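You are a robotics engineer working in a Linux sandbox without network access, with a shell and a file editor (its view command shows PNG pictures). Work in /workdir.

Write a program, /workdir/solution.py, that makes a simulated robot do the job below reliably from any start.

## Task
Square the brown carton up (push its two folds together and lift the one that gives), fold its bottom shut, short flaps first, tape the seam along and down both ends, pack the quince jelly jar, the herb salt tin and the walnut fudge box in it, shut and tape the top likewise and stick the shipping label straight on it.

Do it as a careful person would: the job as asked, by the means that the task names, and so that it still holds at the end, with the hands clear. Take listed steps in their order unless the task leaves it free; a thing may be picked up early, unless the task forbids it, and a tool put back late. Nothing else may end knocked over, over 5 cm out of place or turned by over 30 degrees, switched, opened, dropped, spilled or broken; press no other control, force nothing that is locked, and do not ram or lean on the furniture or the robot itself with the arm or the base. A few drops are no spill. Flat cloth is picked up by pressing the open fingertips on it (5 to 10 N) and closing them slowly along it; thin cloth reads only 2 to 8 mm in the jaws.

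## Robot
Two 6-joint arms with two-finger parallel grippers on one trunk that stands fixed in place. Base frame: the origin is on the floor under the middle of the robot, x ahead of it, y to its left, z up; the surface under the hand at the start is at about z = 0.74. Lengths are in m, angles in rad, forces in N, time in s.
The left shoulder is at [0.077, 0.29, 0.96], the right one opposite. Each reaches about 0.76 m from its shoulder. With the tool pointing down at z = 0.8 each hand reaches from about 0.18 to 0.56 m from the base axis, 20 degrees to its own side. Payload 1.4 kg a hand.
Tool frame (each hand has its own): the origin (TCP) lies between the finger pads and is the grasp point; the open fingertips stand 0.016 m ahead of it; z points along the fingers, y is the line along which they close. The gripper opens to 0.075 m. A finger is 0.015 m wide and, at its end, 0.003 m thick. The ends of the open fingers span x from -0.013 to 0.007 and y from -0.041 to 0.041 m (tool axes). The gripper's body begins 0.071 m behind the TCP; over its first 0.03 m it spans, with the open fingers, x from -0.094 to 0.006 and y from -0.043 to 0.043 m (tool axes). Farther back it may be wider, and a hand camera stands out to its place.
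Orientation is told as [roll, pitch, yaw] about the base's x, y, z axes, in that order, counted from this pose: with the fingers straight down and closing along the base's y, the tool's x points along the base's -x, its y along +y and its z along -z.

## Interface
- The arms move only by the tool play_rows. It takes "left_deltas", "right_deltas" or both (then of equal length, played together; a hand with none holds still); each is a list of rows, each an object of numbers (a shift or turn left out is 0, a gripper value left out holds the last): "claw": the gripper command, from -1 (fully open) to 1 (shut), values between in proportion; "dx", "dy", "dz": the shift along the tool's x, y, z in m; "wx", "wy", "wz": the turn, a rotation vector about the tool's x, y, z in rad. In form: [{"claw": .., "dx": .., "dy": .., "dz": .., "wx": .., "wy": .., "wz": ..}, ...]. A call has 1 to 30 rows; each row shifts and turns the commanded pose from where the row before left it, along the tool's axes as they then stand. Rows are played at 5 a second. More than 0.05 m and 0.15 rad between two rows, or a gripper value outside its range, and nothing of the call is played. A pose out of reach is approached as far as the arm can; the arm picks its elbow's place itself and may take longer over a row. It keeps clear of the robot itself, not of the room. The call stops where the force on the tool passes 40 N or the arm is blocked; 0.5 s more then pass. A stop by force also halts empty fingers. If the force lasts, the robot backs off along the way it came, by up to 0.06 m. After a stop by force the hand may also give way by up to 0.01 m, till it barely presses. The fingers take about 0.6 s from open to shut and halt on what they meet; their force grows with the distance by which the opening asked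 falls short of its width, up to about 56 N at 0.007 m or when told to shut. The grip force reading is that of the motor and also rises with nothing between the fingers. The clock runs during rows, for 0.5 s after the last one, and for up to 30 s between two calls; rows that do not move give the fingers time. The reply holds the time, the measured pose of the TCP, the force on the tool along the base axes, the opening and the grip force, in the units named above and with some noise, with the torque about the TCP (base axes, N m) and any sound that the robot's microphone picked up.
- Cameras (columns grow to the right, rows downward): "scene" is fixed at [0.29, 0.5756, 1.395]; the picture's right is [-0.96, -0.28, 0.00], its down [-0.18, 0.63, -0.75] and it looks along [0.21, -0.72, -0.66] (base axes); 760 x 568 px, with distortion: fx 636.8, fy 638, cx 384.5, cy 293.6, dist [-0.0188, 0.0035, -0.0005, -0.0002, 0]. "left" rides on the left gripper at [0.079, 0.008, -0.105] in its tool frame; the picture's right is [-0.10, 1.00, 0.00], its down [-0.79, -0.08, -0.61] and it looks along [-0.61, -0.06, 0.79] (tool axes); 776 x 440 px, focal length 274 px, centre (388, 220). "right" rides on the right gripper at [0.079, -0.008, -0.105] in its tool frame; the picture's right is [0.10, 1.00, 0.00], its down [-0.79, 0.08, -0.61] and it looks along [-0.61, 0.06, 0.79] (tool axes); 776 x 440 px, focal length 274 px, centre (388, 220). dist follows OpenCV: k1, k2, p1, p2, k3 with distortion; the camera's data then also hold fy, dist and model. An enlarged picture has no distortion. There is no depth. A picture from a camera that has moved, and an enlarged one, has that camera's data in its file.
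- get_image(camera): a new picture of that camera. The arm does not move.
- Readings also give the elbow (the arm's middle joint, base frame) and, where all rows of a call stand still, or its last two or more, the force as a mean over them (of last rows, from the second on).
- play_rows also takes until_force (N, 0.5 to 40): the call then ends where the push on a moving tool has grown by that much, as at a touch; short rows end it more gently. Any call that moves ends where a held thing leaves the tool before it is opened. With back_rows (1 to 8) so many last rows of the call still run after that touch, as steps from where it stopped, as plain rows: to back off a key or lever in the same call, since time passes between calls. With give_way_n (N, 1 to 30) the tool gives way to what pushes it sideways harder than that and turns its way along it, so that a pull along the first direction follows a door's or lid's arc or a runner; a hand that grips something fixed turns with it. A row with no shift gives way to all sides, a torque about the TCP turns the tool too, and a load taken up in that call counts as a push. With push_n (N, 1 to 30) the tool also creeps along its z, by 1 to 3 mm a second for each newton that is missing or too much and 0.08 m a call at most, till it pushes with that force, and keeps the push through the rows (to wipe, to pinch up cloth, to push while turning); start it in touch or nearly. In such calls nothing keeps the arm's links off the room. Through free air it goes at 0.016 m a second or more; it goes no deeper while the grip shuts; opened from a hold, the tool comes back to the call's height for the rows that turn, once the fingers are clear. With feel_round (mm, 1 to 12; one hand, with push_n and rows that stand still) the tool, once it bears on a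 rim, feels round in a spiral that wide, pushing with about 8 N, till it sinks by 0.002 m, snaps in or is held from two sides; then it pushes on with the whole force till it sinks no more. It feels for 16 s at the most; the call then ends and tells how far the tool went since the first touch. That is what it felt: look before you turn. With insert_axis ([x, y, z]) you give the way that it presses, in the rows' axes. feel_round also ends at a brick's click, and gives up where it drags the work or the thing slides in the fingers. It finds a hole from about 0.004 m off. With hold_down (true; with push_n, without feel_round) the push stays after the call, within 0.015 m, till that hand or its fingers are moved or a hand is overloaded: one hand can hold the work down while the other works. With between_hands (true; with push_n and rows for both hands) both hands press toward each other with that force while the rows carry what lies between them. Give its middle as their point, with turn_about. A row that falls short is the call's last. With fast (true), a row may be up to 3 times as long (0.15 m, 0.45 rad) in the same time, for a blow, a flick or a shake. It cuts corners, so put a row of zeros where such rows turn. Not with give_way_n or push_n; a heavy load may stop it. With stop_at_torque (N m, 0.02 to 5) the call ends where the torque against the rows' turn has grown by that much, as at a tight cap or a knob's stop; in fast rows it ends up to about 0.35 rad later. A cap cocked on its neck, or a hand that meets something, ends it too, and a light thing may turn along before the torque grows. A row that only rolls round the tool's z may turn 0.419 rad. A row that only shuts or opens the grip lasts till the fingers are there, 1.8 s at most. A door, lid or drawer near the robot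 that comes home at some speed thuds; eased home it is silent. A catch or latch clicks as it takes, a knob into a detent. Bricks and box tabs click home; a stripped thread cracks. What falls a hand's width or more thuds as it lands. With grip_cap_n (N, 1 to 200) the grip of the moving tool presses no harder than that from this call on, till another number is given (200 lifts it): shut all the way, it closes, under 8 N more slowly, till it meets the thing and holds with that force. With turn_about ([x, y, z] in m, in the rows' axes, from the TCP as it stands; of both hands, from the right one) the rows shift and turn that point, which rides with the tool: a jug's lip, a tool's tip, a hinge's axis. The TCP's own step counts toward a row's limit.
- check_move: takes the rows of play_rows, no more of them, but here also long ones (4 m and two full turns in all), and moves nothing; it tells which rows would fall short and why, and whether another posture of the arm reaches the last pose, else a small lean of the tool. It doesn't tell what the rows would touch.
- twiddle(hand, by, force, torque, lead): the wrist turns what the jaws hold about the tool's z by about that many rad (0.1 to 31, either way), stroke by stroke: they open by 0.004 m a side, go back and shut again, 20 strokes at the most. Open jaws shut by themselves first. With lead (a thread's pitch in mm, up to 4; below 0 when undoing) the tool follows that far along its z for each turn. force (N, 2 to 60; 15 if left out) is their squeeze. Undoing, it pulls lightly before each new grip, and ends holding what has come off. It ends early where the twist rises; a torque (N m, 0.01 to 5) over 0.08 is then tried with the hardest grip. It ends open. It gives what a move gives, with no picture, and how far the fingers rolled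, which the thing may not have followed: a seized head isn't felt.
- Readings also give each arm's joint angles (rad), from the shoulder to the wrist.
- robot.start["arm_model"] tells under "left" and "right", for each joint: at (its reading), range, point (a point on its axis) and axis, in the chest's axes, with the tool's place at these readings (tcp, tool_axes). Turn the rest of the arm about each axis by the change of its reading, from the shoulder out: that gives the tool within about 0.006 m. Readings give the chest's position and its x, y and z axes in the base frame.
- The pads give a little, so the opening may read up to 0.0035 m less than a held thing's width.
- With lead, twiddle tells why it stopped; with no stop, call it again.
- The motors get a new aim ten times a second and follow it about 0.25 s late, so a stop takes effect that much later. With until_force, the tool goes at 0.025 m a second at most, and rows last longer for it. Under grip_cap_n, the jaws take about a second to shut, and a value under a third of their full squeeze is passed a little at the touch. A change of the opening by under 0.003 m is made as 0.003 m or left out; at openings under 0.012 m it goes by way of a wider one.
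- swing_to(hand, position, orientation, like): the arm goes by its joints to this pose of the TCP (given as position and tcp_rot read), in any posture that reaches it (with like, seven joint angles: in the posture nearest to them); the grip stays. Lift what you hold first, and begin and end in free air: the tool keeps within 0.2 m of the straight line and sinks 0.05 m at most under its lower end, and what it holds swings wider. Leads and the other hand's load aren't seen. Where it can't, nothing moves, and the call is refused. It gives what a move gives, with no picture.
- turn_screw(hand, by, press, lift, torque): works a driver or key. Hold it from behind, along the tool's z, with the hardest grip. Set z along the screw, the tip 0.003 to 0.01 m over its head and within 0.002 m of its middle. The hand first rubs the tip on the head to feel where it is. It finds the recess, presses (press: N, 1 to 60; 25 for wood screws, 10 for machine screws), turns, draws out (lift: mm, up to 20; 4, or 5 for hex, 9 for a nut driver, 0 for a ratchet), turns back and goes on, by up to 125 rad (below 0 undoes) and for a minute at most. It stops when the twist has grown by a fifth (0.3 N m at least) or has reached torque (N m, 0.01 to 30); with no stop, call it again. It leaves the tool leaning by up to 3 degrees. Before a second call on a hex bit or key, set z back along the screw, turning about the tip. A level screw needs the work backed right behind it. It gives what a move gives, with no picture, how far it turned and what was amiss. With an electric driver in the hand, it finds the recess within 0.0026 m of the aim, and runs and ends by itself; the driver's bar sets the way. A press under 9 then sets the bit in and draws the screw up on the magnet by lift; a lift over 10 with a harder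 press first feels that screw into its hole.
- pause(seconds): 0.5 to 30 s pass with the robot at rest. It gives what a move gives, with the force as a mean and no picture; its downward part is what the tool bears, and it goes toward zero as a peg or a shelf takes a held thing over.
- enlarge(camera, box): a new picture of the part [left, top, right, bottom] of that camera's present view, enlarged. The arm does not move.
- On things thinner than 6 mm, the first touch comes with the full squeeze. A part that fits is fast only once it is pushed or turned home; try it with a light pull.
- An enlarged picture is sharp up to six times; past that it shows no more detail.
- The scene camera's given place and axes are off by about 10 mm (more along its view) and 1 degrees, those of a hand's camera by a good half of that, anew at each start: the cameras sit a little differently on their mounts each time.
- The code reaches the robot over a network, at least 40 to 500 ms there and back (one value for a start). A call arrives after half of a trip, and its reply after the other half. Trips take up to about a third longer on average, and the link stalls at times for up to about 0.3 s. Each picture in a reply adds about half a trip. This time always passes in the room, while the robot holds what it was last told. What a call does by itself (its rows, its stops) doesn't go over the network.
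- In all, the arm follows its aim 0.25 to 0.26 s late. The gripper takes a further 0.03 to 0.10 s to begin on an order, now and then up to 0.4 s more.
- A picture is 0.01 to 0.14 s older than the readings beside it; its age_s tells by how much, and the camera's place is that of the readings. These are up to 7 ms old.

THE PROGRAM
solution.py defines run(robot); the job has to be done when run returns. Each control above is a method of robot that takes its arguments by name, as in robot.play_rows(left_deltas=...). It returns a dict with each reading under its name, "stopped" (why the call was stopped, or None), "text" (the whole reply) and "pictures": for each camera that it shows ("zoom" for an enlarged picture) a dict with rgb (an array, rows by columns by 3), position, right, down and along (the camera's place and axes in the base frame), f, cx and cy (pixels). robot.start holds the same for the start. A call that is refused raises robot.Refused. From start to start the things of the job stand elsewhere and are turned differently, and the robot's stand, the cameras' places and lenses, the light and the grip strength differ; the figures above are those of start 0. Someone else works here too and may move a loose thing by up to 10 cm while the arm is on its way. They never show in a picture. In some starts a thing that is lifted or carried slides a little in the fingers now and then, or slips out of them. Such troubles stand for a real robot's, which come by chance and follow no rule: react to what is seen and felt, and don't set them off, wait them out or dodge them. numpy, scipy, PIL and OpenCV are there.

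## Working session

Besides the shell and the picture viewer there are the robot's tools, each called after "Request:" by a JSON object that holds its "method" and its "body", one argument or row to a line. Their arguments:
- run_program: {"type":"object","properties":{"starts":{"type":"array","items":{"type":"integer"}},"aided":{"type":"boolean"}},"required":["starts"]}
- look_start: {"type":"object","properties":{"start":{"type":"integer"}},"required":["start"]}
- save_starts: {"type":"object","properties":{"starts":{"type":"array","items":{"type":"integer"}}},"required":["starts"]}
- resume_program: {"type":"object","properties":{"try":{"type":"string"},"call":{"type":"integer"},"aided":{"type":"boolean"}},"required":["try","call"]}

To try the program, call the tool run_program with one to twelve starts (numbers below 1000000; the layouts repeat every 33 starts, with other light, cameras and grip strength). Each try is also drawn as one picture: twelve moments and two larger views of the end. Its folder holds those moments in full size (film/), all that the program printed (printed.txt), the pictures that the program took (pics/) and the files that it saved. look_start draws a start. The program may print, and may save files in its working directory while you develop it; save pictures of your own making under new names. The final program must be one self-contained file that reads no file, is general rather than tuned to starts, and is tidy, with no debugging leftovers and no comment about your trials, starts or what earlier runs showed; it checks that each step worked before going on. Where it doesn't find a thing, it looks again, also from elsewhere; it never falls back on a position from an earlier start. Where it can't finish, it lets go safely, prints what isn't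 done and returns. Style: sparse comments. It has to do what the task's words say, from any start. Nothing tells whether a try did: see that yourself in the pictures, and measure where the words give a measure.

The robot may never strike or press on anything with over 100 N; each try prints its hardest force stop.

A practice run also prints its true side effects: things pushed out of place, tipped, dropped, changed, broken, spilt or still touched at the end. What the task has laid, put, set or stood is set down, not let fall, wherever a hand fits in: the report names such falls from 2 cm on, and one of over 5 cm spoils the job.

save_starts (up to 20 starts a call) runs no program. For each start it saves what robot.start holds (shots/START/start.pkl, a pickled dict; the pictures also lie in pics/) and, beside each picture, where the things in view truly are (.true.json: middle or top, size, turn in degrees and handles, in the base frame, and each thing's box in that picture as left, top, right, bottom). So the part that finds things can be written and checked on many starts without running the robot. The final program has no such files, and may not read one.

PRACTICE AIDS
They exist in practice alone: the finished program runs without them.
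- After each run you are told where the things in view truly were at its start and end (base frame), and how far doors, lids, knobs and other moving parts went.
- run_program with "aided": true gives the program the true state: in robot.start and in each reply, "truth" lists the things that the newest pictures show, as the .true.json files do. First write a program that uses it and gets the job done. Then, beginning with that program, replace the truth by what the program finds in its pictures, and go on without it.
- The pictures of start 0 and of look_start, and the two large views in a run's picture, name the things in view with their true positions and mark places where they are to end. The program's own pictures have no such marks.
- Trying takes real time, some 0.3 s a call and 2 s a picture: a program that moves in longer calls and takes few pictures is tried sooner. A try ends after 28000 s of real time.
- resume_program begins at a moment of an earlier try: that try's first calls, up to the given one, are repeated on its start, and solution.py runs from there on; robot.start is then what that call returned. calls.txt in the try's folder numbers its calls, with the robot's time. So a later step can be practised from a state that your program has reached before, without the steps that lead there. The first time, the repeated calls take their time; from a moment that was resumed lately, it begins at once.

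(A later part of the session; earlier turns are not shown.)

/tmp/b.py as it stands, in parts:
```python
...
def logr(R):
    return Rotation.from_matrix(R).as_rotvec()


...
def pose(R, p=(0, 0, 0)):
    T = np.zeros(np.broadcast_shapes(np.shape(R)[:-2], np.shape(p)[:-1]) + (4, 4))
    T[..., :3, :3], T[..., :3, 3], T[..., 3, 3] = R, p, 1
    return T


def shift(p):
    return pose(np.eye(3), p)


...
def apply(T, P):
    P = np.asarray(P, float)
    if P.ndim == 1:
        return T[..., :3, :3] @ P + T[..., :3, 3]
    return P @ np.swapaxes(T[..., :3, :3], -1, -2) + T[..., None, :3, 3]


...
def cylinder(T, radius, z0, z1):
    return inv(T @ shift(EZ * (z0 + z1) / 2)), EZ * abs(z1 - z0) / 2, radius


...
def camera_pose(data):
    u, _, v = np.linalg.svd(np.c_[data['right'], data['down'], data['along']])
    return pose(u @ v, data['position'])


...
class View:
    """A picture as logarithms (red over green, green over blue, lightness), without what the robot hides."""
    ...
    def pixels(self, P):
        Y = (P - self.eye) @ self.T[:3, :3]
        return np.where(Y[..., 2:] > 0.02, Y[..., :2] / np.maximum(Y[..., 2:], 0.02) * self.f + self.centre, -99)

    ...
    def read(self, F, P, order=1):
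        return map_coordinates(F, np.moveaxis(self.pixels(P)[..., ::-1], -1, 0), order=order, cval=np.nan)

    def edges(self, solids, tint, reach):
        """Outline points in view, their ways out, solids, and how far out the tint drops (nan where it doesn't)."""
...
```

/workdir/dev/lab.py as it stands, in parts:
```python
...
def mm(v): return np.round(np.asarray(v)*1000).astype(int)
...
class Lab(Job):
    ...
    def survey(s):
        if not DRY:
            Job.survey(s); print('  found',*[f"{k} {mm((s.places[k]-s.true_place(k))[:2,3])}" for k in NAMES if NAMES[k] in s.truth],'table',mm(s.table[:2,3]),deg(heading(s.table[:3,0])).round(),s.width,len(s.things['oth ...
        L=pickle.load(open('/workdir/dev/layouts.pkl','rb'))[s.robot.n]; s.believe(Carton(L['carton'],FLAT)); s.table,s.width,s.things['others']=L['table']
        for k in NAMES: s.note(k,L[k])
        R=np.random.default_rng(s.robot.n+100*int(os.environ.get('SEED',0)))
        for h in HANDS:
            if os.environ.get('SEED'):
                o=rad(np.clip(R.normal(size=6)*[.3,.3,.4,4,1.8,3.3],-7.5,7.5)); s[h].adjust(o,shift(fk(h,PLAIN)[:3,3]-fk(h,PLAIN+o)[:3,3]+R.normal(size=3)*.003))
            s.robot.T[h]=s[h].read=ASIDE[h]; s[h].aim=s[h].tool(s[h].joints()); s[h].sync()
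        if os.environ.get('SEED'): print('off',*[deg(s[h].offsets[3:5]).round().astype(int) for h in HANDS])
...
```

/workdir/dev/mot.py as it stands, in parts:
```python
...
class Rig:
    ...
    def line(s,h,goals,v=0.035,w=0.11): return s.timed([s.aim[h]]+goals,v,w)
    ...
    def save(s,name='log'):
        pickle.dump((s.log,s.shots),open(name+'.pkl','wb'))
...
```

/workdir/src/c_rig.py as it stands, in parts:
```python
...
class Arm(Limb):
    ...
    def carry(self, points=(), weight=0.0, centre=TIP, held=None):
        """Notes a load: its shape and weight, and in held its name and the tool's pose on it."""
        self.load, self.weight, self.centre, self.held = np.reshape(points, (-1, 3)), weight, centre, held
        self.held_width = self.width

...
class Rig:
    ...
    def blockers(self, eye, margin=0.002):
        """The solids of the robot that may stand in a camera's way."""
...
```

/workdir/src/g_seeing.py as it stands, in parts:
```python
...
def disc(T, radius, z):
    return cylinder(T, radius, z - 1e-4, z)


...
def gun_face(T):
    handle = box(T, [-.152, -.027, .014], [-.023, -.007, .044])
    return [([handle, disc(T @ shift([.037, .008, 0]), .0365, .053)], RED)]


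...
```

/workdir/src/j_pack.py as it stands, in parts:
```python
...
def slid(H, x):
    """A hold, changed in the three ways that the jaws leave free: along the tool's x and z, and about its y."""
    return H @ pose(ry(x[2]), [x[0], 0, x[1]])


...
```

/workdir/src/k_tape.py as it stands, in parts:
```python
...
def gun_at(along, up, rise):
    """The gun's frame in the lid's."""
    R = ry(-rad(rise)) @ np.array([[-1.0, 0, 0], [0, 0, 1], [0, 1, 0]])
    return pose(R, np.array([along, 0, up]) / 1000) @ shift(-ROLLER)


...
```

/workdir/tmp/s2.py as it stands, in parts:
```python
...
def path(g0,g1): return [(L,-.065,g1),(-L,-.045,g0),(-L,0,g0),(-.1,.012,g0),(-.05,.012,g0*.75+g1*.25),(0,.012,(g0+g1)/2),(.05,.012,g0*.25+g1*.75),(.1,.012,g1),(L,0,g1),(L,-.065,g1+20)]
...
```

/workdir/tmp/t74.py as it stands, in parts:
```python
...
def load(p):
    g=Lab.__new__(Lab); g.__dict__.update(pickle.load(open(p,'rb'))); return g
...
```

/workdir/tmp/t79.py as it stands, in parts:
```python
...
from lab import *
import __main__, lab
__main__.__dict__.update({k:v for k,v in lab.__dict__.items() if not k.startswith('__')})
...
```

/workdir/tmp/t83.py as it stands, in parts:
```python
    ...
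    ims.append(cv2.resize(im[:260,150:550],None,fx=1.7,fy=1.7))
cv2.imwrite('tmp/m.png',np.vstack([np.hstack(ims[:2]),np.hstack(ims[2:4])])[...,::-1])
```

```bash
cd /workdir; cat > tmp/t80.py <<'E'
import sys,os,glob,re,json; os.environ['DRY']='1'; sys.path.insert(0,'/workdir/dev')
from lab import *
import __main__, lab
__main__.__dict__.update({k:v for k,v in lab.__dict__.items() if not k.startswith('__')})
from PIL import Image
def draw(view,parts,reach=.004,k=1):
    im=cv2.resize(view.rgb,None,fx=k,fy=k).copy()
    for solids,tint in parts:
        P,side,owner,off=view.edges(solids,tint,reach)
        for p,s,o in zip(P,side,off):
            u=tuple(np.round((view.pixels(p)+.5)*k).astype(int)); cv2.circle(im,u,2,(0,255,0) if np.isfinite(o) else (0,0,255),-1)
            if np.isfinite(o): cv2.line(im,u,tuple(np.round((view.pixels(p+s*o)+.5)*k).astype(int)),(255,255,0),1)
    return im
ORANGE=(1.2,.8,0)
def model(T):
    handle = box(T, [-.152, -.027, .014], [-.023, -.007, .044])
    return [([handle, disc(T @ shift([.037, .008, 0]), .0365, .053)], RED), ([cylinder(T@shift([.037,.008,0]),.0545,.004,.053)],ORANGE)]
if __name__=='__main__':
    ims=[]
    for f in ('runs/105_start235/hold_547.pkl','runs/105_start235/hold_553.pkl'):
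        view,T,H=pickle.load(open(f,'rb'))
        for m in (gun_face,model):
            x,share,err=fit([view],lambda x:m(T@inv(slid(H,x))),np.zeros(3),(.005,.003,.06))
            print(f[-12:],(x*[1000,1000,57.3]).round(1),round(share,2),(err*[1000,1000,57.3]).round(1))
            ims.append(draw(view,m(T@inv(slid(H,x)))))
    Image.fromarray(np.vstack([np.hstack(ims[:2]),np.hstack(ims[2:])])).save('tmp/m.png')
    g=pickle.load(open('runs/105_start235/mark_ready1.pkl','rb'))
    H1=g['arms']['right'].held[1]; print(mm((inv(H)@H1)[:3,3]))
    G=np.eye(4); Gt=pose(ry(rad(5.7))); Gt=shift(ROLLER+gun_at(0,0,84)[:3,:3].T@[0,-.019,.003]-apply(Gt,ROLLER))@Gt
    D=inv(H)@inv(Gt)@H1; print('true x',mm(D[:3,3]),deg(logr(D[:3,:3])))
E
python tmp/t80.py
```

```text
hold_547.pkl [-4.6  0.6  0.4] 0.86 [1.3 2.8 2.6]
hold_547.pkl [-5.4  0.6 -1. ] 0.85 [1.  2.5 1.6]
hold_553.pkl [-7.3 -0.7  1.3] 0.88 [1.  2.8 3. ]
hold_553.pkl [-7.  -0.6  2.9] 0.68 [0.8 2.6 2.2]
[-7  0 -1]
true x [-5  0  2] [0.    6.953 0.   ]
```

View /workdir/tmp/m.png

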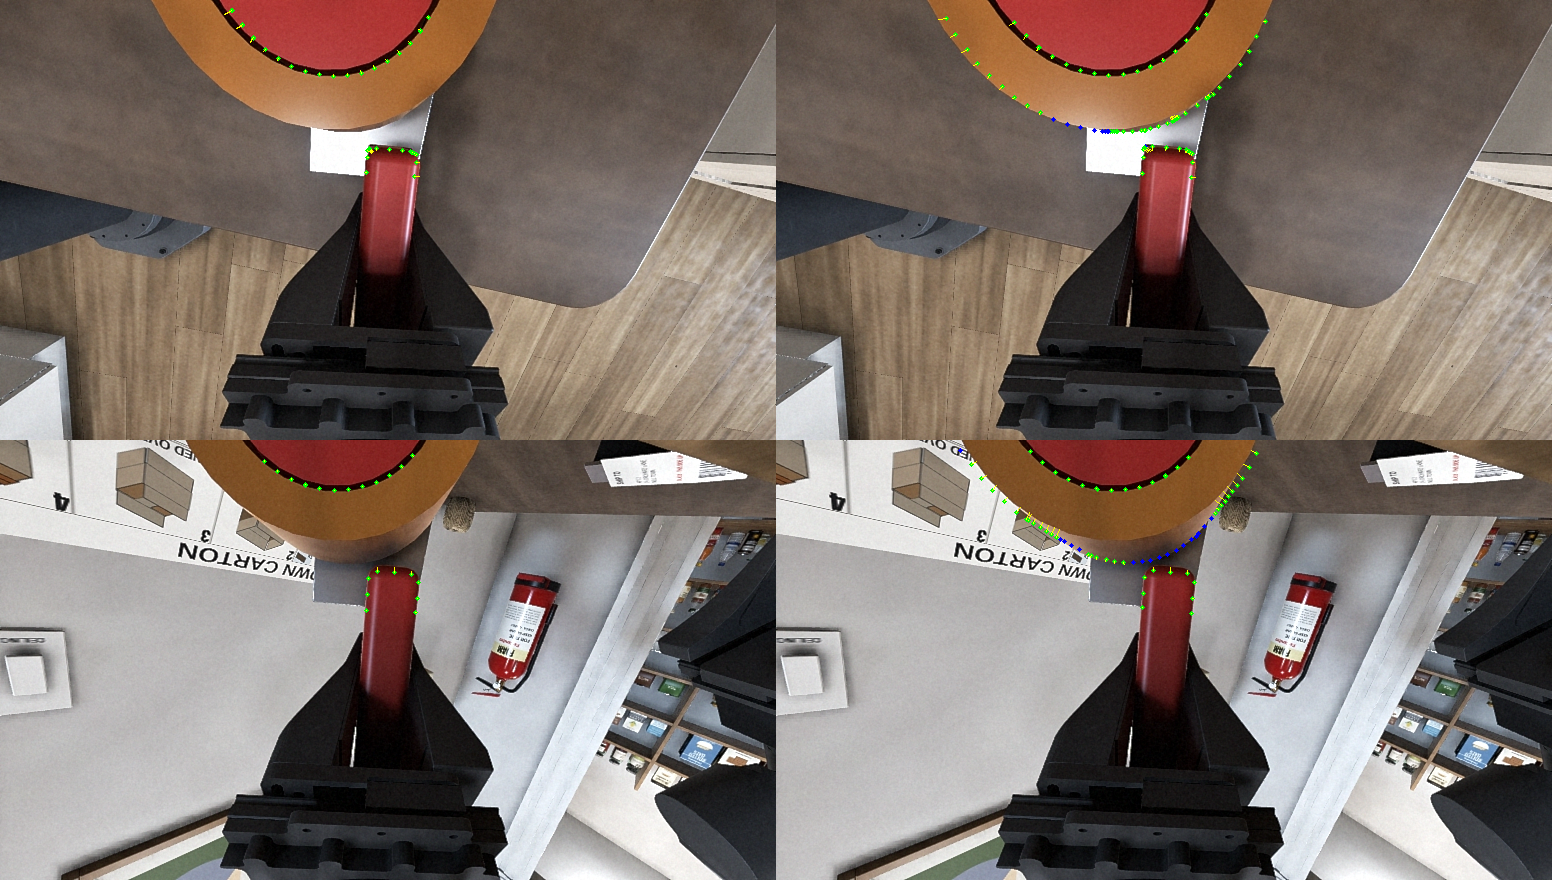

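```bash
cd /workdir; cat > tmp/t81.py <<'E'
exec(open('/workdir/tmp/t80.py').read().split("if __name__")[0])
g=Lab.__new__(Lab); g.__dict__.update(pickle.load(open('runs/105_start235/mark_ready1.pkl','rb')))
view,T,H=pickle.load(open('runs/105_start235/hold_553.pkl','rb'))
d=json.load(open('runs/105_start235/pics/604_scene.json')); print({k:v for k,v in d.items() if k!='truth'})
rgb=np.array(Image.open('runs/105_start235/pics/604_scene.png').convert('RGB'))
d={k:np.array(v) if isinstance(v,list) else v for k,v in d.items()}
K=np.array([[d['f'],0,d['cx']],[0,d.get('fy',d['f']),d['cy']],[0,0,1]]); k=3
K2=np.array([[d['f']*k,0,(d['cx']-220)*k],[0,d['f']*k,(d['cy']-40)*k],[0,0,1]])
rgb=cv2.remap(rgb,*cv2.initUndistortRectifyMap(K,np.array(d['dist']),None,K2,(600,750),cv2.CV_32FC1),cv2.INTER_CUBIC)
d.update(rgb=rgb,f=K2[0,0],cx=K2[0,2],cy=K2[1,2])
Tc=g.scene_fix@camera_pose(d); g['right'].carry()
sv=View('scene',d,Tc,g.blockers(Tc[:3,3]))
ims=[draw(sv,model(T@inv(H)),.012)]
for views in ([sv],[sv,view]):
    x,share,err=fit(views,lambda x:model(T@inv(slid(H,x))),np.zeros(3),(.005,.003,.06))
    print((x*[1000,1000,57.3]).round(1),round(share,2),(err*[1000,1000,57.3]).round(1))
    ims.append(draw(sv,model(T@inv(slid(H,x)))))
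Image.fromarray(np.hstack(ims)).save('tmp/m.png')
E
python tmp/t81.py
```

```text
{'position': [0.2741, 0.4626, 1.6924], 'right': [-0.9636, -0.2675, 0.0], 'down': [-0.2086, 0.7514, -0.626], 'along': [0.1674, -0.6032, -0.7799], 'f': 760.5, 'cx': 384.5, 'cy': 293.6, 'fy': 761.9, 'dist': [-0.0188, 0.0035, -0.0005, -0.0002, 0], 'model': 'radial', 'age_s': 0.048}
[-0.5 -0.3  1. ] 0.12 [4.3 2.5 1.7]
[-7.1 -0.7  2.5] 0.38 [0.7 2.  1.1]
```

View /workdir/tmp/m.png

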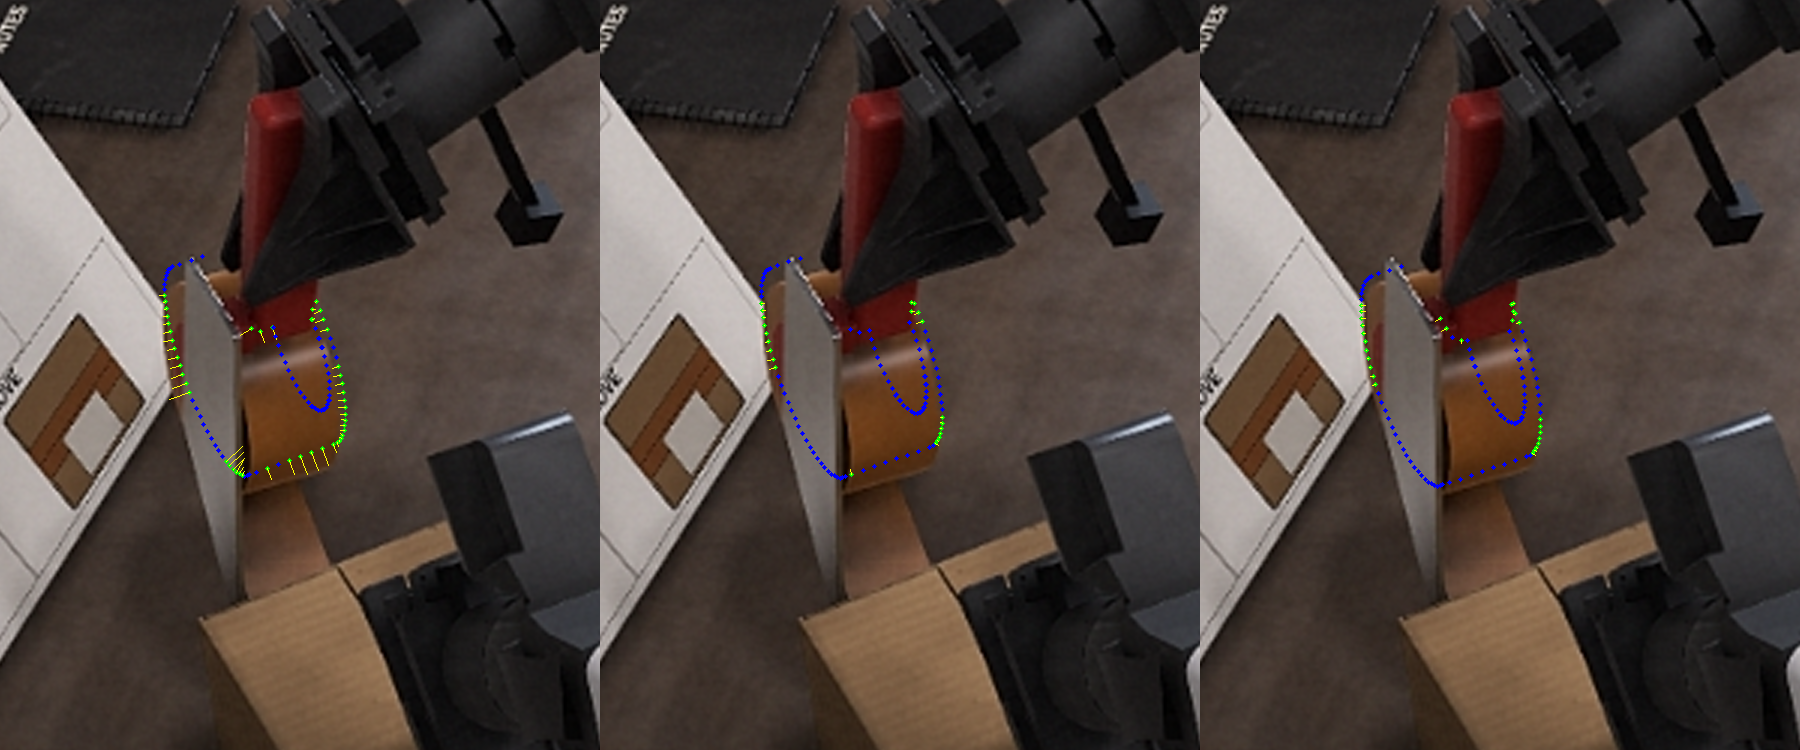

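```bash
cd /workdir; cat > tmp/t82.py <<'E'
exec(open('/workdir/tmp/t80.py').read().split("if __name__")[0])
ims=[]
for f in ('runs/105_start235/hold_547.pkl','runs/105_start235/hold_553.pkl','runs/104_start243/'+sorted(f for f in os.listdir('runs/104_start243') if f.startswith('hold'))[1],'runs/104_start242/hold_690.pkl'.replace('690','689')):
    view,T,H=pickle.load(open(f,'rb')); ims.append(cv2.resize(view.rgb[:230,130:500],None,fx=2.4,fy=2.4,interpolation=cv2.INTER_CUBIC))
Image.fromarray(np.vstack([np.hstack(ims[:2]),np.hstack(ims[2:])])).save('tmp/m.png')
E
python tmp/t82.py
```

```text
(no output)
```

View /workdir/tmp/m.png

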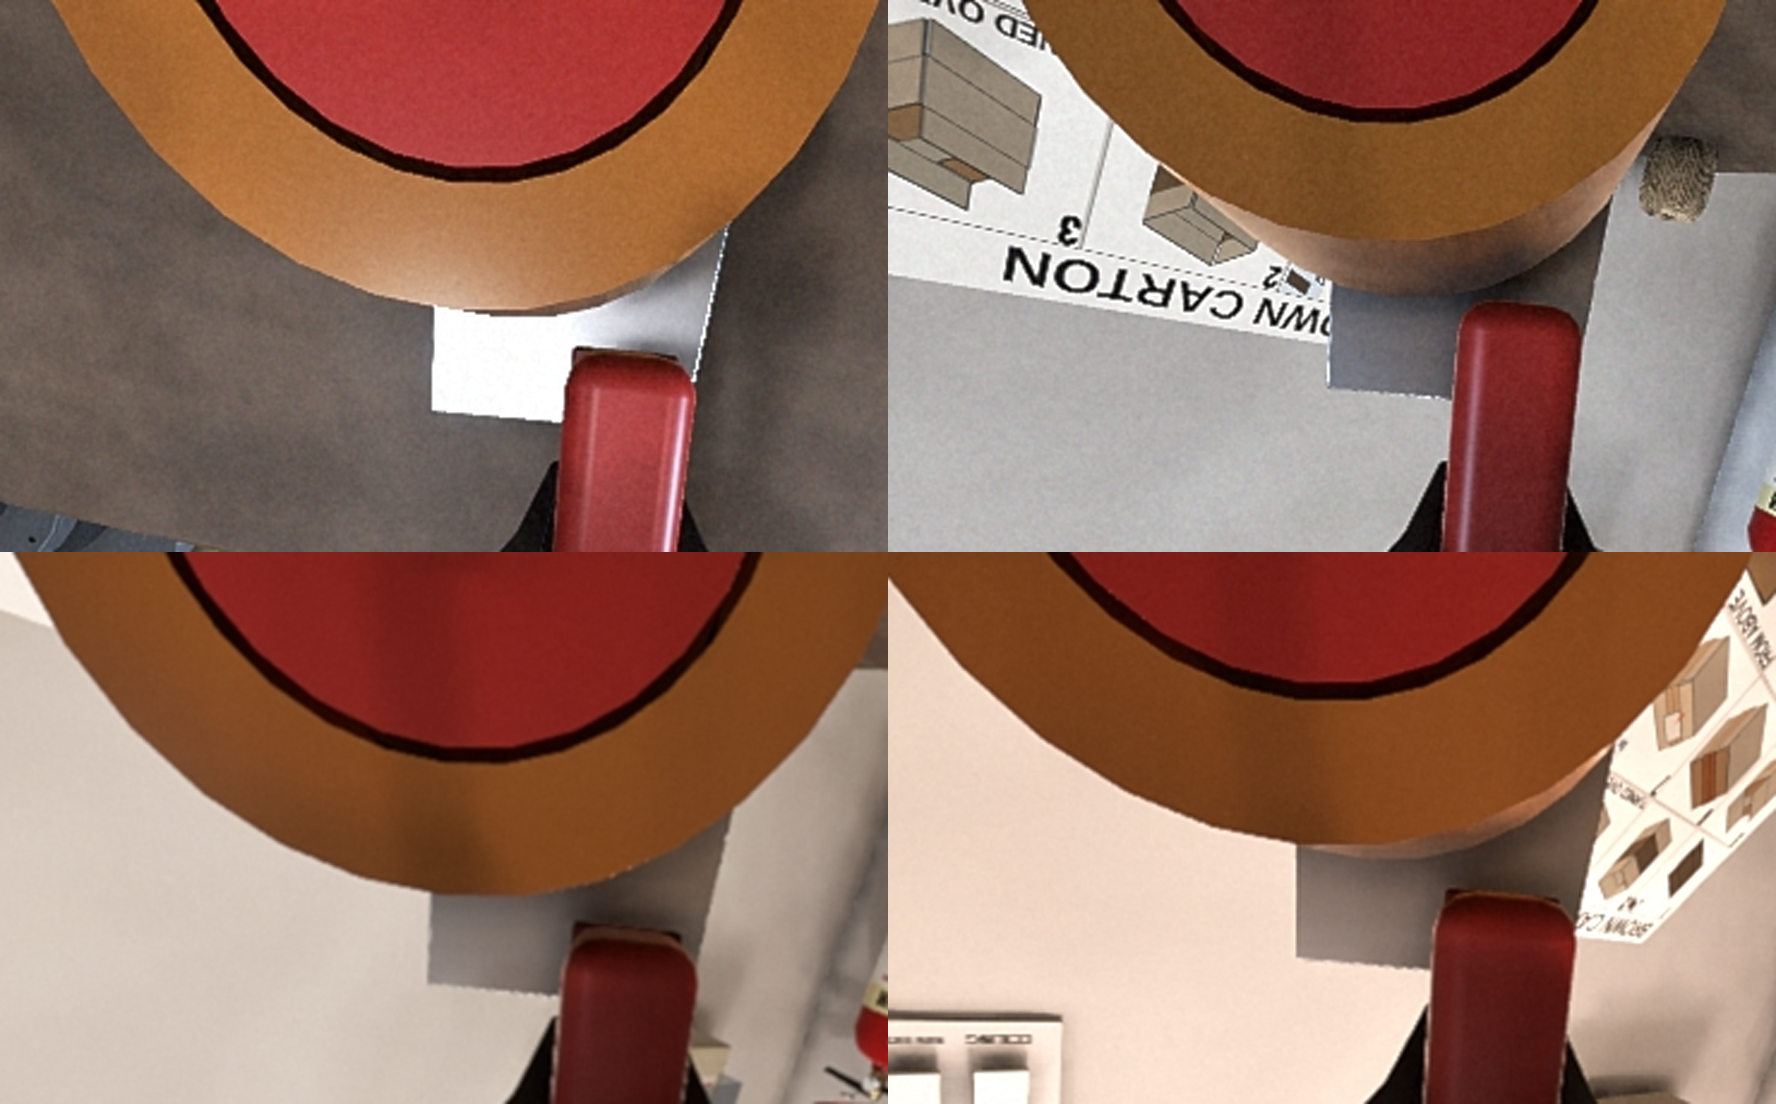

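```bash
cd /workdir; cat > tmp/t83.py <<'E'
exec(open('/workdir/tmp/t80.py').read().split("if __name__")[0])
def ring(G,r1=.0352,r2=.0372):
    C=G@shift([.037,.008,0])
    return [([disc(C,r1,.053)],(0,0,1)),([disc(C,r2,.054)],(0,0,-1))]
last=None
for f in sorted(glob.glob('runs/10[45]_*/hold_*.pkl')):
    view,T,H=pickle.load(open(f,'rb'))
    x0,share,err=fit([view],lambda x:gun_face(T@inv(slid(H,x))),np.zeros(3),(.005,.003,.06))
    G=T@inv(slid(H,x0))
    y,s,e=fit([view],lambda y:ring(G@shift(y[:3]),.0352,.0372+y[3]),np.zeros(4),(.1,.1,.1,.01),(.004,.003,.003,.002,.002))
    G2=inv(T@inv(BACKHAND))@G@shift(y[:3])
    if f[:17]!=last: print(f[5:17]); last=f[:17]
    print('  ',f[-7:-4],'H',mm((inv(BACKHAND)@H)[:3,3]),(x0*[1000,1000,57.3]).round(1),f'{share:.2f} ring',(y*1000).round(1),f'{s:.2f}','abs',((apply(G2,[.037,.008,.053])-[.037,.008,.053])*1000).round(1), 'rel',((apply(inv(T@inv(H))@G@shift(y[:3]),[.037,.008,.053])-[.037,.008,.053])*1000).round(1))
E
python tmp/t83.py
```

```text
104_start220
   307 H [ 0  0 -1] [-4.  -0.1 -0.5] 0.89 ring [-0.5  0.4  1.3 -0. ] 0.90 abs [3.9 0.4 1.6] rel [3.1 0.4 3.4]
   311 H [-4  0 -1] [-0.2  0.  -0.4] 0.89 ring [-0.2  0.2  0.6  0. ] 0.90 abs [4.1 0.2 1.7] rel [-0.3  0.2  1.4]
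   569 H [-1  0  0] [-4.1 -0.4  0. ] 0.89 ring [-0.5 -0.5  1.7  0. ] 0.90 abs [ 3.9 -0.5  3.2] rel [ 3.6 -0.5  2.7]
   575 H [-5  0 -1] [-0.  -0.1 -0.3] 0.86 ring [-0.3 -0.5  1.4 -0. ] 0.90 abs [ 4.  -0.5  3.3] rel [-0.4 -0.5  1.8]
104_start230
   229 H [-2  0 -1] [-4.   0.4  0.1] 0.84 ring [-0.2  1.8  4.1  0. ] 0.92 abs [5.3 1.8 5.4] rel [3.5 1.8 5.8]
   234 H [-6  0  0] [-0.7  0.8 -0.5] 0.90 ring [-0.1  1.7  2.3  0. ] 0.92 abs [5.4 1.7 5.4] rel [-0.1  1.7  4.1]
   488 H [-1  0 -1] [-3.   0.4 -0. ] 0.76 ring [0.5 1.8 2.8 0. ] 0.92 abs [4.3 1.8 3.3] rel [3.2 1.8 4.3]
   491 H [-4  0  0] [-0.7  1.  -0.7] 0.90 ring [ 0.7  1.9  0.5 -0. ] 0.92 abs [4.4 1.9 3.4] rel [0.6 1.9 2.9]
104_start233
   263 H [ 0  0 -2] [-1.1  0.3  0.5] 0.77 ring [-1.   1.8  5.7 -0. ] 0.94 abs [1.1 1.8 4. ] rel [0.3 1.8 5.6]
   269 H [-1  0 -1] [-3.4  0.  -0.6] 0.85 ring [ 0.2  2.3 -0.8 -0. ] 0.93 abs [ 5.1  2.3 -0.3] rel [3.1 2.3 1.4]
   516 H [ 0  0 -2] [-1.2  0.3  0.5] 0.79 ring [-1.   1.9  5.7  0. ] 0.94 abs [1.6 1.9 3. ] rel [0.4 1.9 5.6]
   519 H [-1  0 -2] [0.1 0.5 0.4] 0.81 ring [-0.8  2.   5.6  0. ] 0.94 abs [1.6 2.  2.7] rel [-0.9  2.   5.4]
104_start234
   241 H [ 0  0 -2] [-0.5  0.5 -0. ] 0.74 ring [-0.6  2.6  4.4  0. ] 0.93 abs [0.5 2.6 2.1] rel [-0.3  2.6  5. ]
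   244 H [ 0  0 -2] [0.4 0.7 0.1] 0.69 ring [-0.1  2.6  4.1  0. ] 0.93 abs [0.5 2.6 2.2] rel [-0.6  2.6  4.5]
   528 H [ 0  0 -2] [-0.6  0.5 -0. ] 0.70 ring [-0.5  2.6  4.1  0. ] 0.93 abs [0.5 2.6 2.4] rel [-0.2  2.6  4.8]
   532 H [ 0  0 -2] [-0.   0.7  0.1] 0.72 ring [-0.1  2.4  3.5  0. ] 0.93 abs [0.7 2.4 2.3] rel [-0.3  2.4  4. ]
104_start235
   267 H [ 1  0 -5] [-3.9  0.6  0.5] 0.86 ring [-1.   0.8  7.7  0. ] 0.93 abs [4.2 0.8 2.7] rel [2.8 0.8 8.7]
   271 H [-3  0 -4] [-0.5  0.9 -0.1] 0.88 ring [-1.   0.8  6.6  0. ] 0.93 abs [4.3 0.8 2.8] rel [-0.9  0.8  7.8]
   544 H [-2  0 -5] [-3.4  0.6  0.3] 0.87 ring [-0.8  0.8  7.4 -0. ] 0.92 abs [6.1 0.8 4.1] rel [2.4 0.8 8.6]
   548 H [-5  0 -5] [-7.5 -0.7  1.3] 0.87 ring [ 0.8  0.  -3.3 -0. ] 0.91 abs [15.5  0.  -7. ] rel [ 8.7  0.  -3.7]
   704 H [ 5  0 -3] [-4.4  0.6  0.7] 0.90 ring [-0.7 -0.3  7.7 -0. ] 0.94 abs [ 1.1 -0.3  2.3] rel [ 3.6 -0.3  8.8]
   707 H [ 0  0 -3] [-1.3 -0.8  1. ] 0.88 ring [ 1.3  0.3 -8.6  0. ] 0.94 abs [  4.3   0.3 -16. ] rel [  3.1   0.3 -10.5]
   804 H [ 1  0 -5] [-3.5  0.5  0.6] 0.84 ring [-1.   0.9  8.   0. ] 0.93 abs [3.4 0.9 2.9] rel [2.4 0.9 8.6]
   808 H [-2  0 -4] [-0.6  0.8 -0.1] 0.81 ring [-1.2  0.8  6.9 -0. ] 0.93 abs [3.5 0.8 3. ] rel [-1.   0.8  8.1]
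104_start236
   249 H [-1  0 -2] [ 2.1  0.3 -0.5] 0.09 ring [-10.9   4.6 -54.1   0. ] 0.96 abs [-11.8   4.6 -56.2] rel [-12.7   4.6 -53.7]
   287 H [-1  0 -1] [0.3 0.6 0.2] 0.80 ring [-1.   1.7  4.4  0. ] 0.93 abs [-0.3  1.7  3.8] rel [-1.4  1.7  4.7]
   290 H [-1  0 -1] [-1.6  0.7  0.2] 0.87 ring [ 0.2  1.6 -1.   0. ] 0.93 abs [ 2.3  1.6 -0.8] rel [ 1.6  1.6 -0.2]
   637 H [-1  0 -1] [0.6 0.7 0.2] 0.82 ring [-0.9  1.9  4.2  0. ] 0.93 abs [-0.5  1.9  3.5] rel [-1.6  1.9  4.3]
   640 H [ 0  0 -1] [-1.5  0.8  0.1] 0.91 ring [ 0.3  1.5 -1.9  0. ] 0.93 abs [ 2.   1.5 -1.5] rel [ 1.6  1.5 -0.9]
   736 H [ 1  0 -1] [0.6 0.7 0.3] 0.79 ring [-1.   2.   4.2  0. ] 0.94 abs [-1.4  2.   1.5] rel [-1.6  2.   4.2]
   741 H [ 1  0 -1] [-2.3  0.7 -0.1] 0.91 ring [ 0.3  1.6 -1.9 -0. ] 0.93 abs [ 1.7  1.6 -3.1] rel [ 2.2  1.6 -0.4]
   838 H [ 0  0 -2] [0.6 0.6 0.1] 0.73 ring [-1.2  1.6  4.5  0. ] 0.94 abs [-1.1  1.6  2.5] rel [-1.9  1.6  4.7]
   843 H [ 1  0 -1] [0.2 0.5 0.1] 0.77 ring [-0.8  1.6  4.3  0. ] 0.94 abs [-1.1  1.6  2.5] rel [-1.2  1.6  4.6]
104_start238
   244 H [0 0 0] [-2.8  0.4  0.1] 0.90 ring [-0.3  0.4  1.3  0. ] 0.93 abs [2.6 0.4 2.3] rel [2.2 0.4 2.6]
   250 H [-3  0  1] [-0.2  0.6 -0.1] 0.90 ring [-0.1  0.6  0.7  0. ] 0.93 abs [2.6 0.6 2.5] rel [-0.3  0.6  1.5]
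   510 H [0 0 1] [-1.8  0.5  0.1] 0.90 ring [-0.4  1.8  1.6 -0. ] 0.93 abs [1.5 1.8 3. ] rel [1.2 1.8 2.6]
   516 H [-2  0  1] [-0.1  0.7 -0.1] 0.83 ring [-0.1  1.7  0.9 -0. ] 0.93 abs [1.5 1.7 3.2] rel [-0.4  1.7  1.8]
104_start240
   339 H [-1  0 -3] [ 0.6  1.  -0.1] 0.83 ring [-0.6  1.1  4.   0. ] 0.91 abs [-0.6  1.1  4.1] rel [-1.5  1.1  4.9]
   344 H [ 0  0 -2] [ 0.   0.8 -0.4] 0.81 ring [-0.1  1.   3.1 -0. ] 0.91 abs [-0.6  1.   4.5] rel [-0.6  1.   4.4]
   618 H [-1  0 -4] [ 0.1  0.7 -0.6] 0.78 ring [-0.9  1.8  4.3  0. ] 0.91 abs [0.9 1.8 2.2] rel [-1.5  1.8  5.8]
   621 H [-1  0 -3] [ 0.   0.7 -0.6] 0.83 ring [-0.2  1.7  3.  -0. ] 0.91 abs [1.  1.7 2.7] rel [-0.8  1.7  4.7]
104_start241
   255 H [0 0 0] [-2.3 -0.2 -0.5] 0.77 ring [-1.   3.   3.8  0. ] 0.90 abs [1.2 3.  5.2] rel [0.9 3.  5.1]
   260 H [-3  0  0] [-0.1  0.1 -0.6] 0.80 ring [-0.5  3.   2.  -0. ] 0.90 abs [1.4 3.  4.6] rel [-0.8  3.   3.1]
   517 H [-3  0 -1] [-2.2 -0.4 -0.5] 0.84 ring [-1.1  2.7  3.8  0. ] 0.89 abs [3.1 2.7 6.3] rel [0.8 2.7 5. ]
   522 H [-5  0 -1] [-0.4 -0.  -0.5] 0.85 ring [-1.2  2.5  3.8 -0. ] 0.89 abs [3.1 2.5 7.2] rel [-1.1  2.5  4.7]
104_start242
   273 H [ 0  0 -3] [-2.8 -0.1 -0.2] 0.65 ring [-0.9  3.9  3.8  0. ] 0.91 abs [3.3 3.9 0.9] rel [1.6 3.9 4.9]
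   276 H [-3  0 -3] [-0.1  0.1 -0.4] 0.55 ring [-0.6  3.7  3.5  0. ] 0.91 abs [3.4 3.7 1.4] rel [-0.8  3.7  4.3]
   584 H [-1  0 -3] [-2.7 -0.  -0.1] 0.67 ring [-0.6  4.   3.6 -0. ] 0.90 abs [4.1 4.  1.8] rel [1.9 4.  4.6]
   587 H [-4  0 -3] [-5.2 -0.6 -0.4] 0.69 ring [-0.1  3.6 -2.  -0. ] 0.87 abs [ 9.5  3.6 -1.9] rel [ 4.8  3.6 -0.1]
   685 H [ 1  0 -3] [-2.5 -0.  -0.2] 0.61 ring [-0.7  4.   4.1 -0. ] 0.91 abs [2.1 4.  1.4] rel [1.5 4.  5.1]
   689 H [-2  0 -3] [ 0.3  0.3 -0.2] 0.50 ring [-0.2  3.8  4.1 -0. ] 0.91 abs [2.2 3.8 1.9] rel [-0.7  3.8  4.6]
104_start243
   230 H [-1  0 -1] [ 0.4  1.1 -0.4] 0.87 ring [-0.4  0.6  1.8  0. ] 0.93 abs [-0.5  0.6  2.9] rel [-1.3  0.6  3.3]
   233 H [0 0 1] [-0.3  0.9 -0.4] 0.89 ring [-0.1  0.7  0.5 -0. ] 0.93 abs [-0.5  0.7  3.2] rel [-0.3  0.7  2.1]
   487 H [-1  0 -1] [ 0.5  1.  -0. ] 0.87 ring [-0.5  0.5  2.5 -0. ] 0.93 abs [0.2 0.5 3. ] rel [-1.4  0.5  3.4]
   492 H [-1  0  0] [-0.1  0.9  0.1] 0.87 ring [-0.2  0.6  1.9  0. ] 0.93 abs [0.2 0.6 3.1] rel [-0.4  0.6  2.7]
104_start244
   246 H [1 0 0] [-1.2  0.7 -0. ] 0.77 ring [-0.   2.4  2.8  0. ] 0.93 abs [-0.4  2.4  3. ] rel [0.8 2.4 3.9]
   249 H [0 0 1] [-0.6  0.9 -0.3] 0.90 ring [-0.   2.3  1.4 -0. ] 0.93 abs [-0.3  2.3  3.2] rel [0.  2.3 2.9]
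   501 H [ 0  0 -1] [-0.7  1.  -0.1] 0.81 ring [-0.1  1.9  3.   0. ] 0.92 abs [0.5 1.9 3.5] rel [0.1 1.9 4.4]
   504 H [-1  0  0] [-0.4  1.1 -0.2] 0.90 ring [ 0.1  1.8  1.7 -0. ] 0.92 abs [0.6 1.8 3.8] rel [-0.1  1.8  3.3]
105_start235
   547 H [ 0  0 -6] [-4.6  0.6  0.4] 0.86 ring [-1.2  0.3  8.   0. ] 0.93 abs [5.6 0.3 3.6] rel [3.2 0.3 9.4]
   553 H [-5  0 -5] [-7.3 -0.7  1.3] 0.88 ring [ 0.3 -0.2 -1.3 -0. ] 0.91 abs [14.7 -0.2 -6.2] rel [ 8.  -0.2 -1.6]
```

```bash
cd /workdir; sed -n 256,272p runs/104_start235/log.txt | cut -c1-220; sed -n 188,207p src/h_carton.py; sed -n '/^def pick_up/,/^def relocate/p' src/j_pack.py; grep -h "lead" runs/0[89]*/log.txt runs/10*/log.txt | grep -E "bb=[3-9][0-9]|fb=[3-9][0-9]" | cut -c1-150 | head -30
```

```text
[723 1155s] (HITCH the left hand finds no way to hold the carton) [ 528 -202  795] yaw=125 up=-1.00 wall=91.2 bb=90 fb=90 lb=90 rb=90 l:[33  3  5] e=[-6  3  5] r:[-72  -1  12] e=[-2 -4 -1]
Starting afresh, since the left hand finds no way to hold the carton.
[736 1182s] put_down gun at [ 366 -709] moved [ 9 -4] err [ 0.3 -0.5] 0.7 tilt 0 1
[740 1188s] persist [ 528 -202  795] yaw=125 up=-1.00 wall=91.2 bb=53 fb=53 lb=88 rb=88 | err=[ 1.6 -1.2 -0.2] rot=[ 0.  -0.1  0. ] wall-0.0  slr:0.62/1.8 
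[745 1197s] lead? [ 529 -202  795] yaw=125 up=-1.00 wall=91.2 bb=53 fb=50 lb=88 rb=88 | err=[-0.3 -0.1 -0.3] rot=[ 0.  -0.   0.2] wall-0.1  slr:0.82/1.9 
[759 1213s] lead [ 484 -200  795] yaw=135 up=-1.00 wall=91.2 bb=53 fb=41 lb=88 rb=87 | err=[ 0.6 -0.7 -0.3] rot=[-0.   0.   0.1] wall+0.0  slr:0.69/2.0 
  low r swing the tape gun round: m=0.47 z=[ 0.18 -0.11 -0.98]
[766 1234s] reach_gun gun at [ 367 -674] moved [ 3 12] err [ 3.6 -3.3] -0.3 tilt 0 1
[768 1237s] pick_up gun at [ 374 -677] moved [ 7 -3] err [10.1 -6.6] -0.3 tilt 0 1
[779 1252s] put_down gun at [ 369 -657] moved [9 3] err [ 7.5 -2.4] 1.0 tilt 0 1
[783 1257s] hold_shut? [ 485 -200  795] yaw=135 up=-1.00 wall=91.2 bb=53 fb=41 lb=88 rb=87 | err=[ 1.1 -0.7 -0.2] rot=[ 0.  -0.  -0.3] wall-0.3  slr:0.64/1.8 
[789 1266s] (pressed) [ 485 -200  795] yaw=135 up=-1.00 wall=91.2 bb=90 fb=90 lb=90 rb=90 l:[45  4  4] e=[6 3 4] r:[-226  465  -35] e=[-4 -3  0]
[795 1276s] hold_shut? [ 485 -200  795] yaw=135 up=-1.00 wall=91.2 bb=90 fb=90 lb=90 rb=90 | err=[ 0.2 -0.3 -0.2] rot=[-0.  -0.  -0.1] wall-0.1  slr:0.49/1.9 slrr:0.63/1.7 
[797 1282s] pick_up gun at [ 360 -655] moved [-9  2] err [-1.6 -0.6] 1.3 tilt 0 1
  hold 804 [ 1  0 -5] [-3.5  0.5  0.6] 0.84 w 21.8 21.8 roller [3 0 0]
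  hold 808 [-2  0 -4] [-0.6  0.8 -0.1] 0.81 w 21.8 21.8 roller [0 0 1]
MARK ready1 call 809
def slanted(slant, side):
    """The tool's axes with the jaws astride a flap, coming in over its free edge at a slant."""
    z = np.c_[np.sin(rad(slant)), -np.cos(rad(slant)), 0 * slant]
    y = side[:, None] * EZ
    return np.stack([np.cross(y, z), y, z], -1)


def pinches(slants, places, depth):
    """Ways to take a flap by its faces, in the flap's frame, with the slant and the place of each."""
    slant, place, side = grid(slants, places, (-1, 1))
    tips = np.c_[place, 0 * place + FLAP - depth, 0 * place]
    holds = pose(slanted(slant, side), tips) @ shift(-TIP)
    card = apply(inv(holds), shell([-.1, 0, 0], [.1, FLAP, 0], .01))
    free = np.min([distance(solid, card) for solid in palm_solids(np.eye(4), -.066)], (0, 2)) > 0.006
    return holds[free], slant[free], place[free]


def pinched(rig, *hands):
    need(min(rig[hand].width for hand in hands) > 0.0008, 'a flap is not between the fingers')

def pick_up(rig, hand, name, holds, cost=0.0):
    """Takes a thing with the best of the holds and lifts it a little. Returns the hold as it came out."""
    arm, (width, jaws, squeeze, *_) = rig[hand], GRIPS[name]
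    for _ in range(5):
        before = rig.places[name]
        roll = np.abs(arm.angles(before @ holds)[:, 5]) * 0.05
        H = holds[arm.select(f'take the {name}', holds, over(rig, name, before), hand_points(jaws), cost + roll)]
        rig.travel(**{hand: raised(before @ H, 0.065)}, jaws={hand: jaws})
        G = rig.see(name, hand)
        need(lies(G) == lies(before), f'the {name} has tipped over')
        if (np.array(gap(G, before)) > [0.02, 0.2]).any():
            continue
        rig.move(**{hand: [raised(G @ H, 0.045), G @ H]}, step=0.02)
        if arm.now()[2, 3] < arm.aim[2, 3] + 0.011:
            rig.settle(hand)
            rig.grip(hand, 0, grip_cap_n=squeeze)
        if abs(arm.width - width) < 0.006:
            off = inv(G @ H) @ arm.now()
            H = slid(H, [off[0, 3], off[2, 3], logr(off[:3, :3])[1]])
            note_hold(arm, name, H)
            del rig.things[name]
            rig.move(**{hand: raised(G @ H, 0.03)}, step=0.02)
            return H
        let_go(rig, hand, jaws)
        rig.move(**{hand: raised(G @ H, 0.065)})
    raise Failed(f'the {name} could not be gripped')


def let_go(rig, hand, width):
    rig[hand].carry()
    rig[hand].point = TIP
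    rig.grip(hand, width, 4, grip_cap_n=200)


def put_down(rig, hand, G):
    name, H = rig[hand].held
    rig.travel(**{hand: raised(G @ H, 0.03)})
    rig.move(**{hand: raised(G @ H, 0.004)}, step=0.012)
    rig[hand].carry()
    rig.note(name, G)
    rig.move(**{hand: raised(G @ H, -0.001)}, step=0.005)
    let_go(rig, hand, GRIPS[name][1])
    rig.move(**{hand: raised(G @ H, 0.065)})
    rig.see(name, hand)


def holds_on(name, pitches, along=0.007):
    """The tool's poses on a good, with the fingertips a little under its top, and the pitch of each."""
    yaw, pitch = grid((0, 180) if name == 'box' else range(0, 360, 15), pitches)
    R = rz(rad(yaw)) @ ry(rad(pitch)) @ axes(-EZ, EX)
    depth = 0.018 if name == 'box' else 0.023
    return pose(R, rz(rad(yaw)) @ EX * along + EZ * (GOODS[name][2] - depth)) @ shift(-TIP), pitch


def holds_across(yaw, pitch):
    """The tool's poses on a round good that lies, and the pitch of each."""
    return pose(ry(-rad(pitch)) @ rz(rad(yaw)) @ axes(-EZ, EX), EZ * 0.032) @ shift(EZ * 0.01 - TIP), pitch


def mover_of(G):
    return 'left' if G[1, 3] > -0.12 else 'right'


def ways_to_stand(name, G):
    """The holds by which a good can be taken from G and stood elsewhere, and their pitches."""
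    if lies(G):
        return holds_across(*np.array([(0, 0, 180, 180), (35, 40, 50, 55)]))
    return holds_on(name, range(-45, 36, 10))


def ease_of(rig, name, G):
    return rig[mover_of(G)].best_of(ways_to_stand(name, G)[0], over(rig, name, G), hand_points(OPEN))[1]


def relocate(rig, name, holds, pitch, posture, spots, cost, suits):
[205 337s] lead? [ 477 -263  866] yaw=137 up=-1.00 wall=88.9 bb=28 fb=42 lb=87 rb=86 | err=[-0.7 -0.   0.1] rot=[ 0.   0.  -1.4] wall-0.7  slr:0.59/2.
[216 350s] lead [ 444 -173  866] yaw=132 up=-1.00 wall=89.3 bb=28 fb=40 lb=86 rb=86 | err=[-4.2  0.2  0.1] rot=[ 0.   0.  -0.5] wall-0.3  slr:0.58/2.4
[358 585s] lead? [ 601 -138  866] yaw=116 up=-1.00 wall=88.1 bb=22 fb=41 lb=88 rb=87 | err=[-1.  -0.5  0.1] rot=[-0.  0.  0.] wall-0.0 bb+14 slr:0.60/
[372 602s] lead [ 438 -168  866] yaw=133 up=-1.00 wall=88.1 bb=22 fb=38 lb=88 rb=87 | err=[-1.   0.7  0.1] rot=[-0.   0.  -0.2] wall-1.7 bb+13 slr:0.7
[439 703s] lead? [ 413 -201  866] yaw=134 up=-1.00 wall=88.6 bb=22 fb=35 lb=87 rb=86 | err=[-1.6  2.7  0.1] rot=[ 0.  -0.   0.5] wall-0.8 bb+24 slr:0.
[450 715s] lead [ 442 -168  866] yaw=132 up=-1.00 wall=88.7 bb=22 fb=38 lb=87 rb=85 | err=[-1.9  1.6  0.1] rot=[ 0.   0.  -0.1] wall-0.4 bb+23 slr:0.5
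[632 1022s] lead? [ 517 -231  795] yaw=129 up=-1.00 wall=91.2 bb=53 fb=51 lb=88 rb=88 | err=[-0.2 -0.3 -0.3] rot=[-0.   0.   0.2] wall-0.2  slr:0.84/1
[650 1049s] lead? [ 523 -218  795] yaw=127 up=-1.00 wall=91.2 bb=51 fb=51 lb=88 rb=88 | err=[ 0.2 -0.8 -0.2] rot=[0. 0. 0.] wall-0.2  slr:0.83/1.9 
[668 1076s] lead? [ 526 -206  795] yaw=126 up=-1.00 wall=91.2 bb=50 fb=51 lb=88 rb=88 | err=[-0.2 -0.8 -0.3] rot=[-0.  -0.   0.3] wall-0.1  slr:0.78/2
[745 1197s] lead? [ 529 -202  795] yaw=125 up=-1.00 wall=91.2 bb=53 fb=50 lb=88 rb=88 | err=[-0.3 -0.1 -0.3] rot=[ 0.  -0.   0.2] wall-0.1  slr:0.82/1
[759 1213s] lead [ 484 -200  795] yaw=135 up=-1.00 wall=91.2 bb=53 fb=41 lb=88 rb=87 | err=[ 0.6 -0.7 -0.3] rot=[-0.   0.   0.1] wall+0.0  slr:0.69/2.
```

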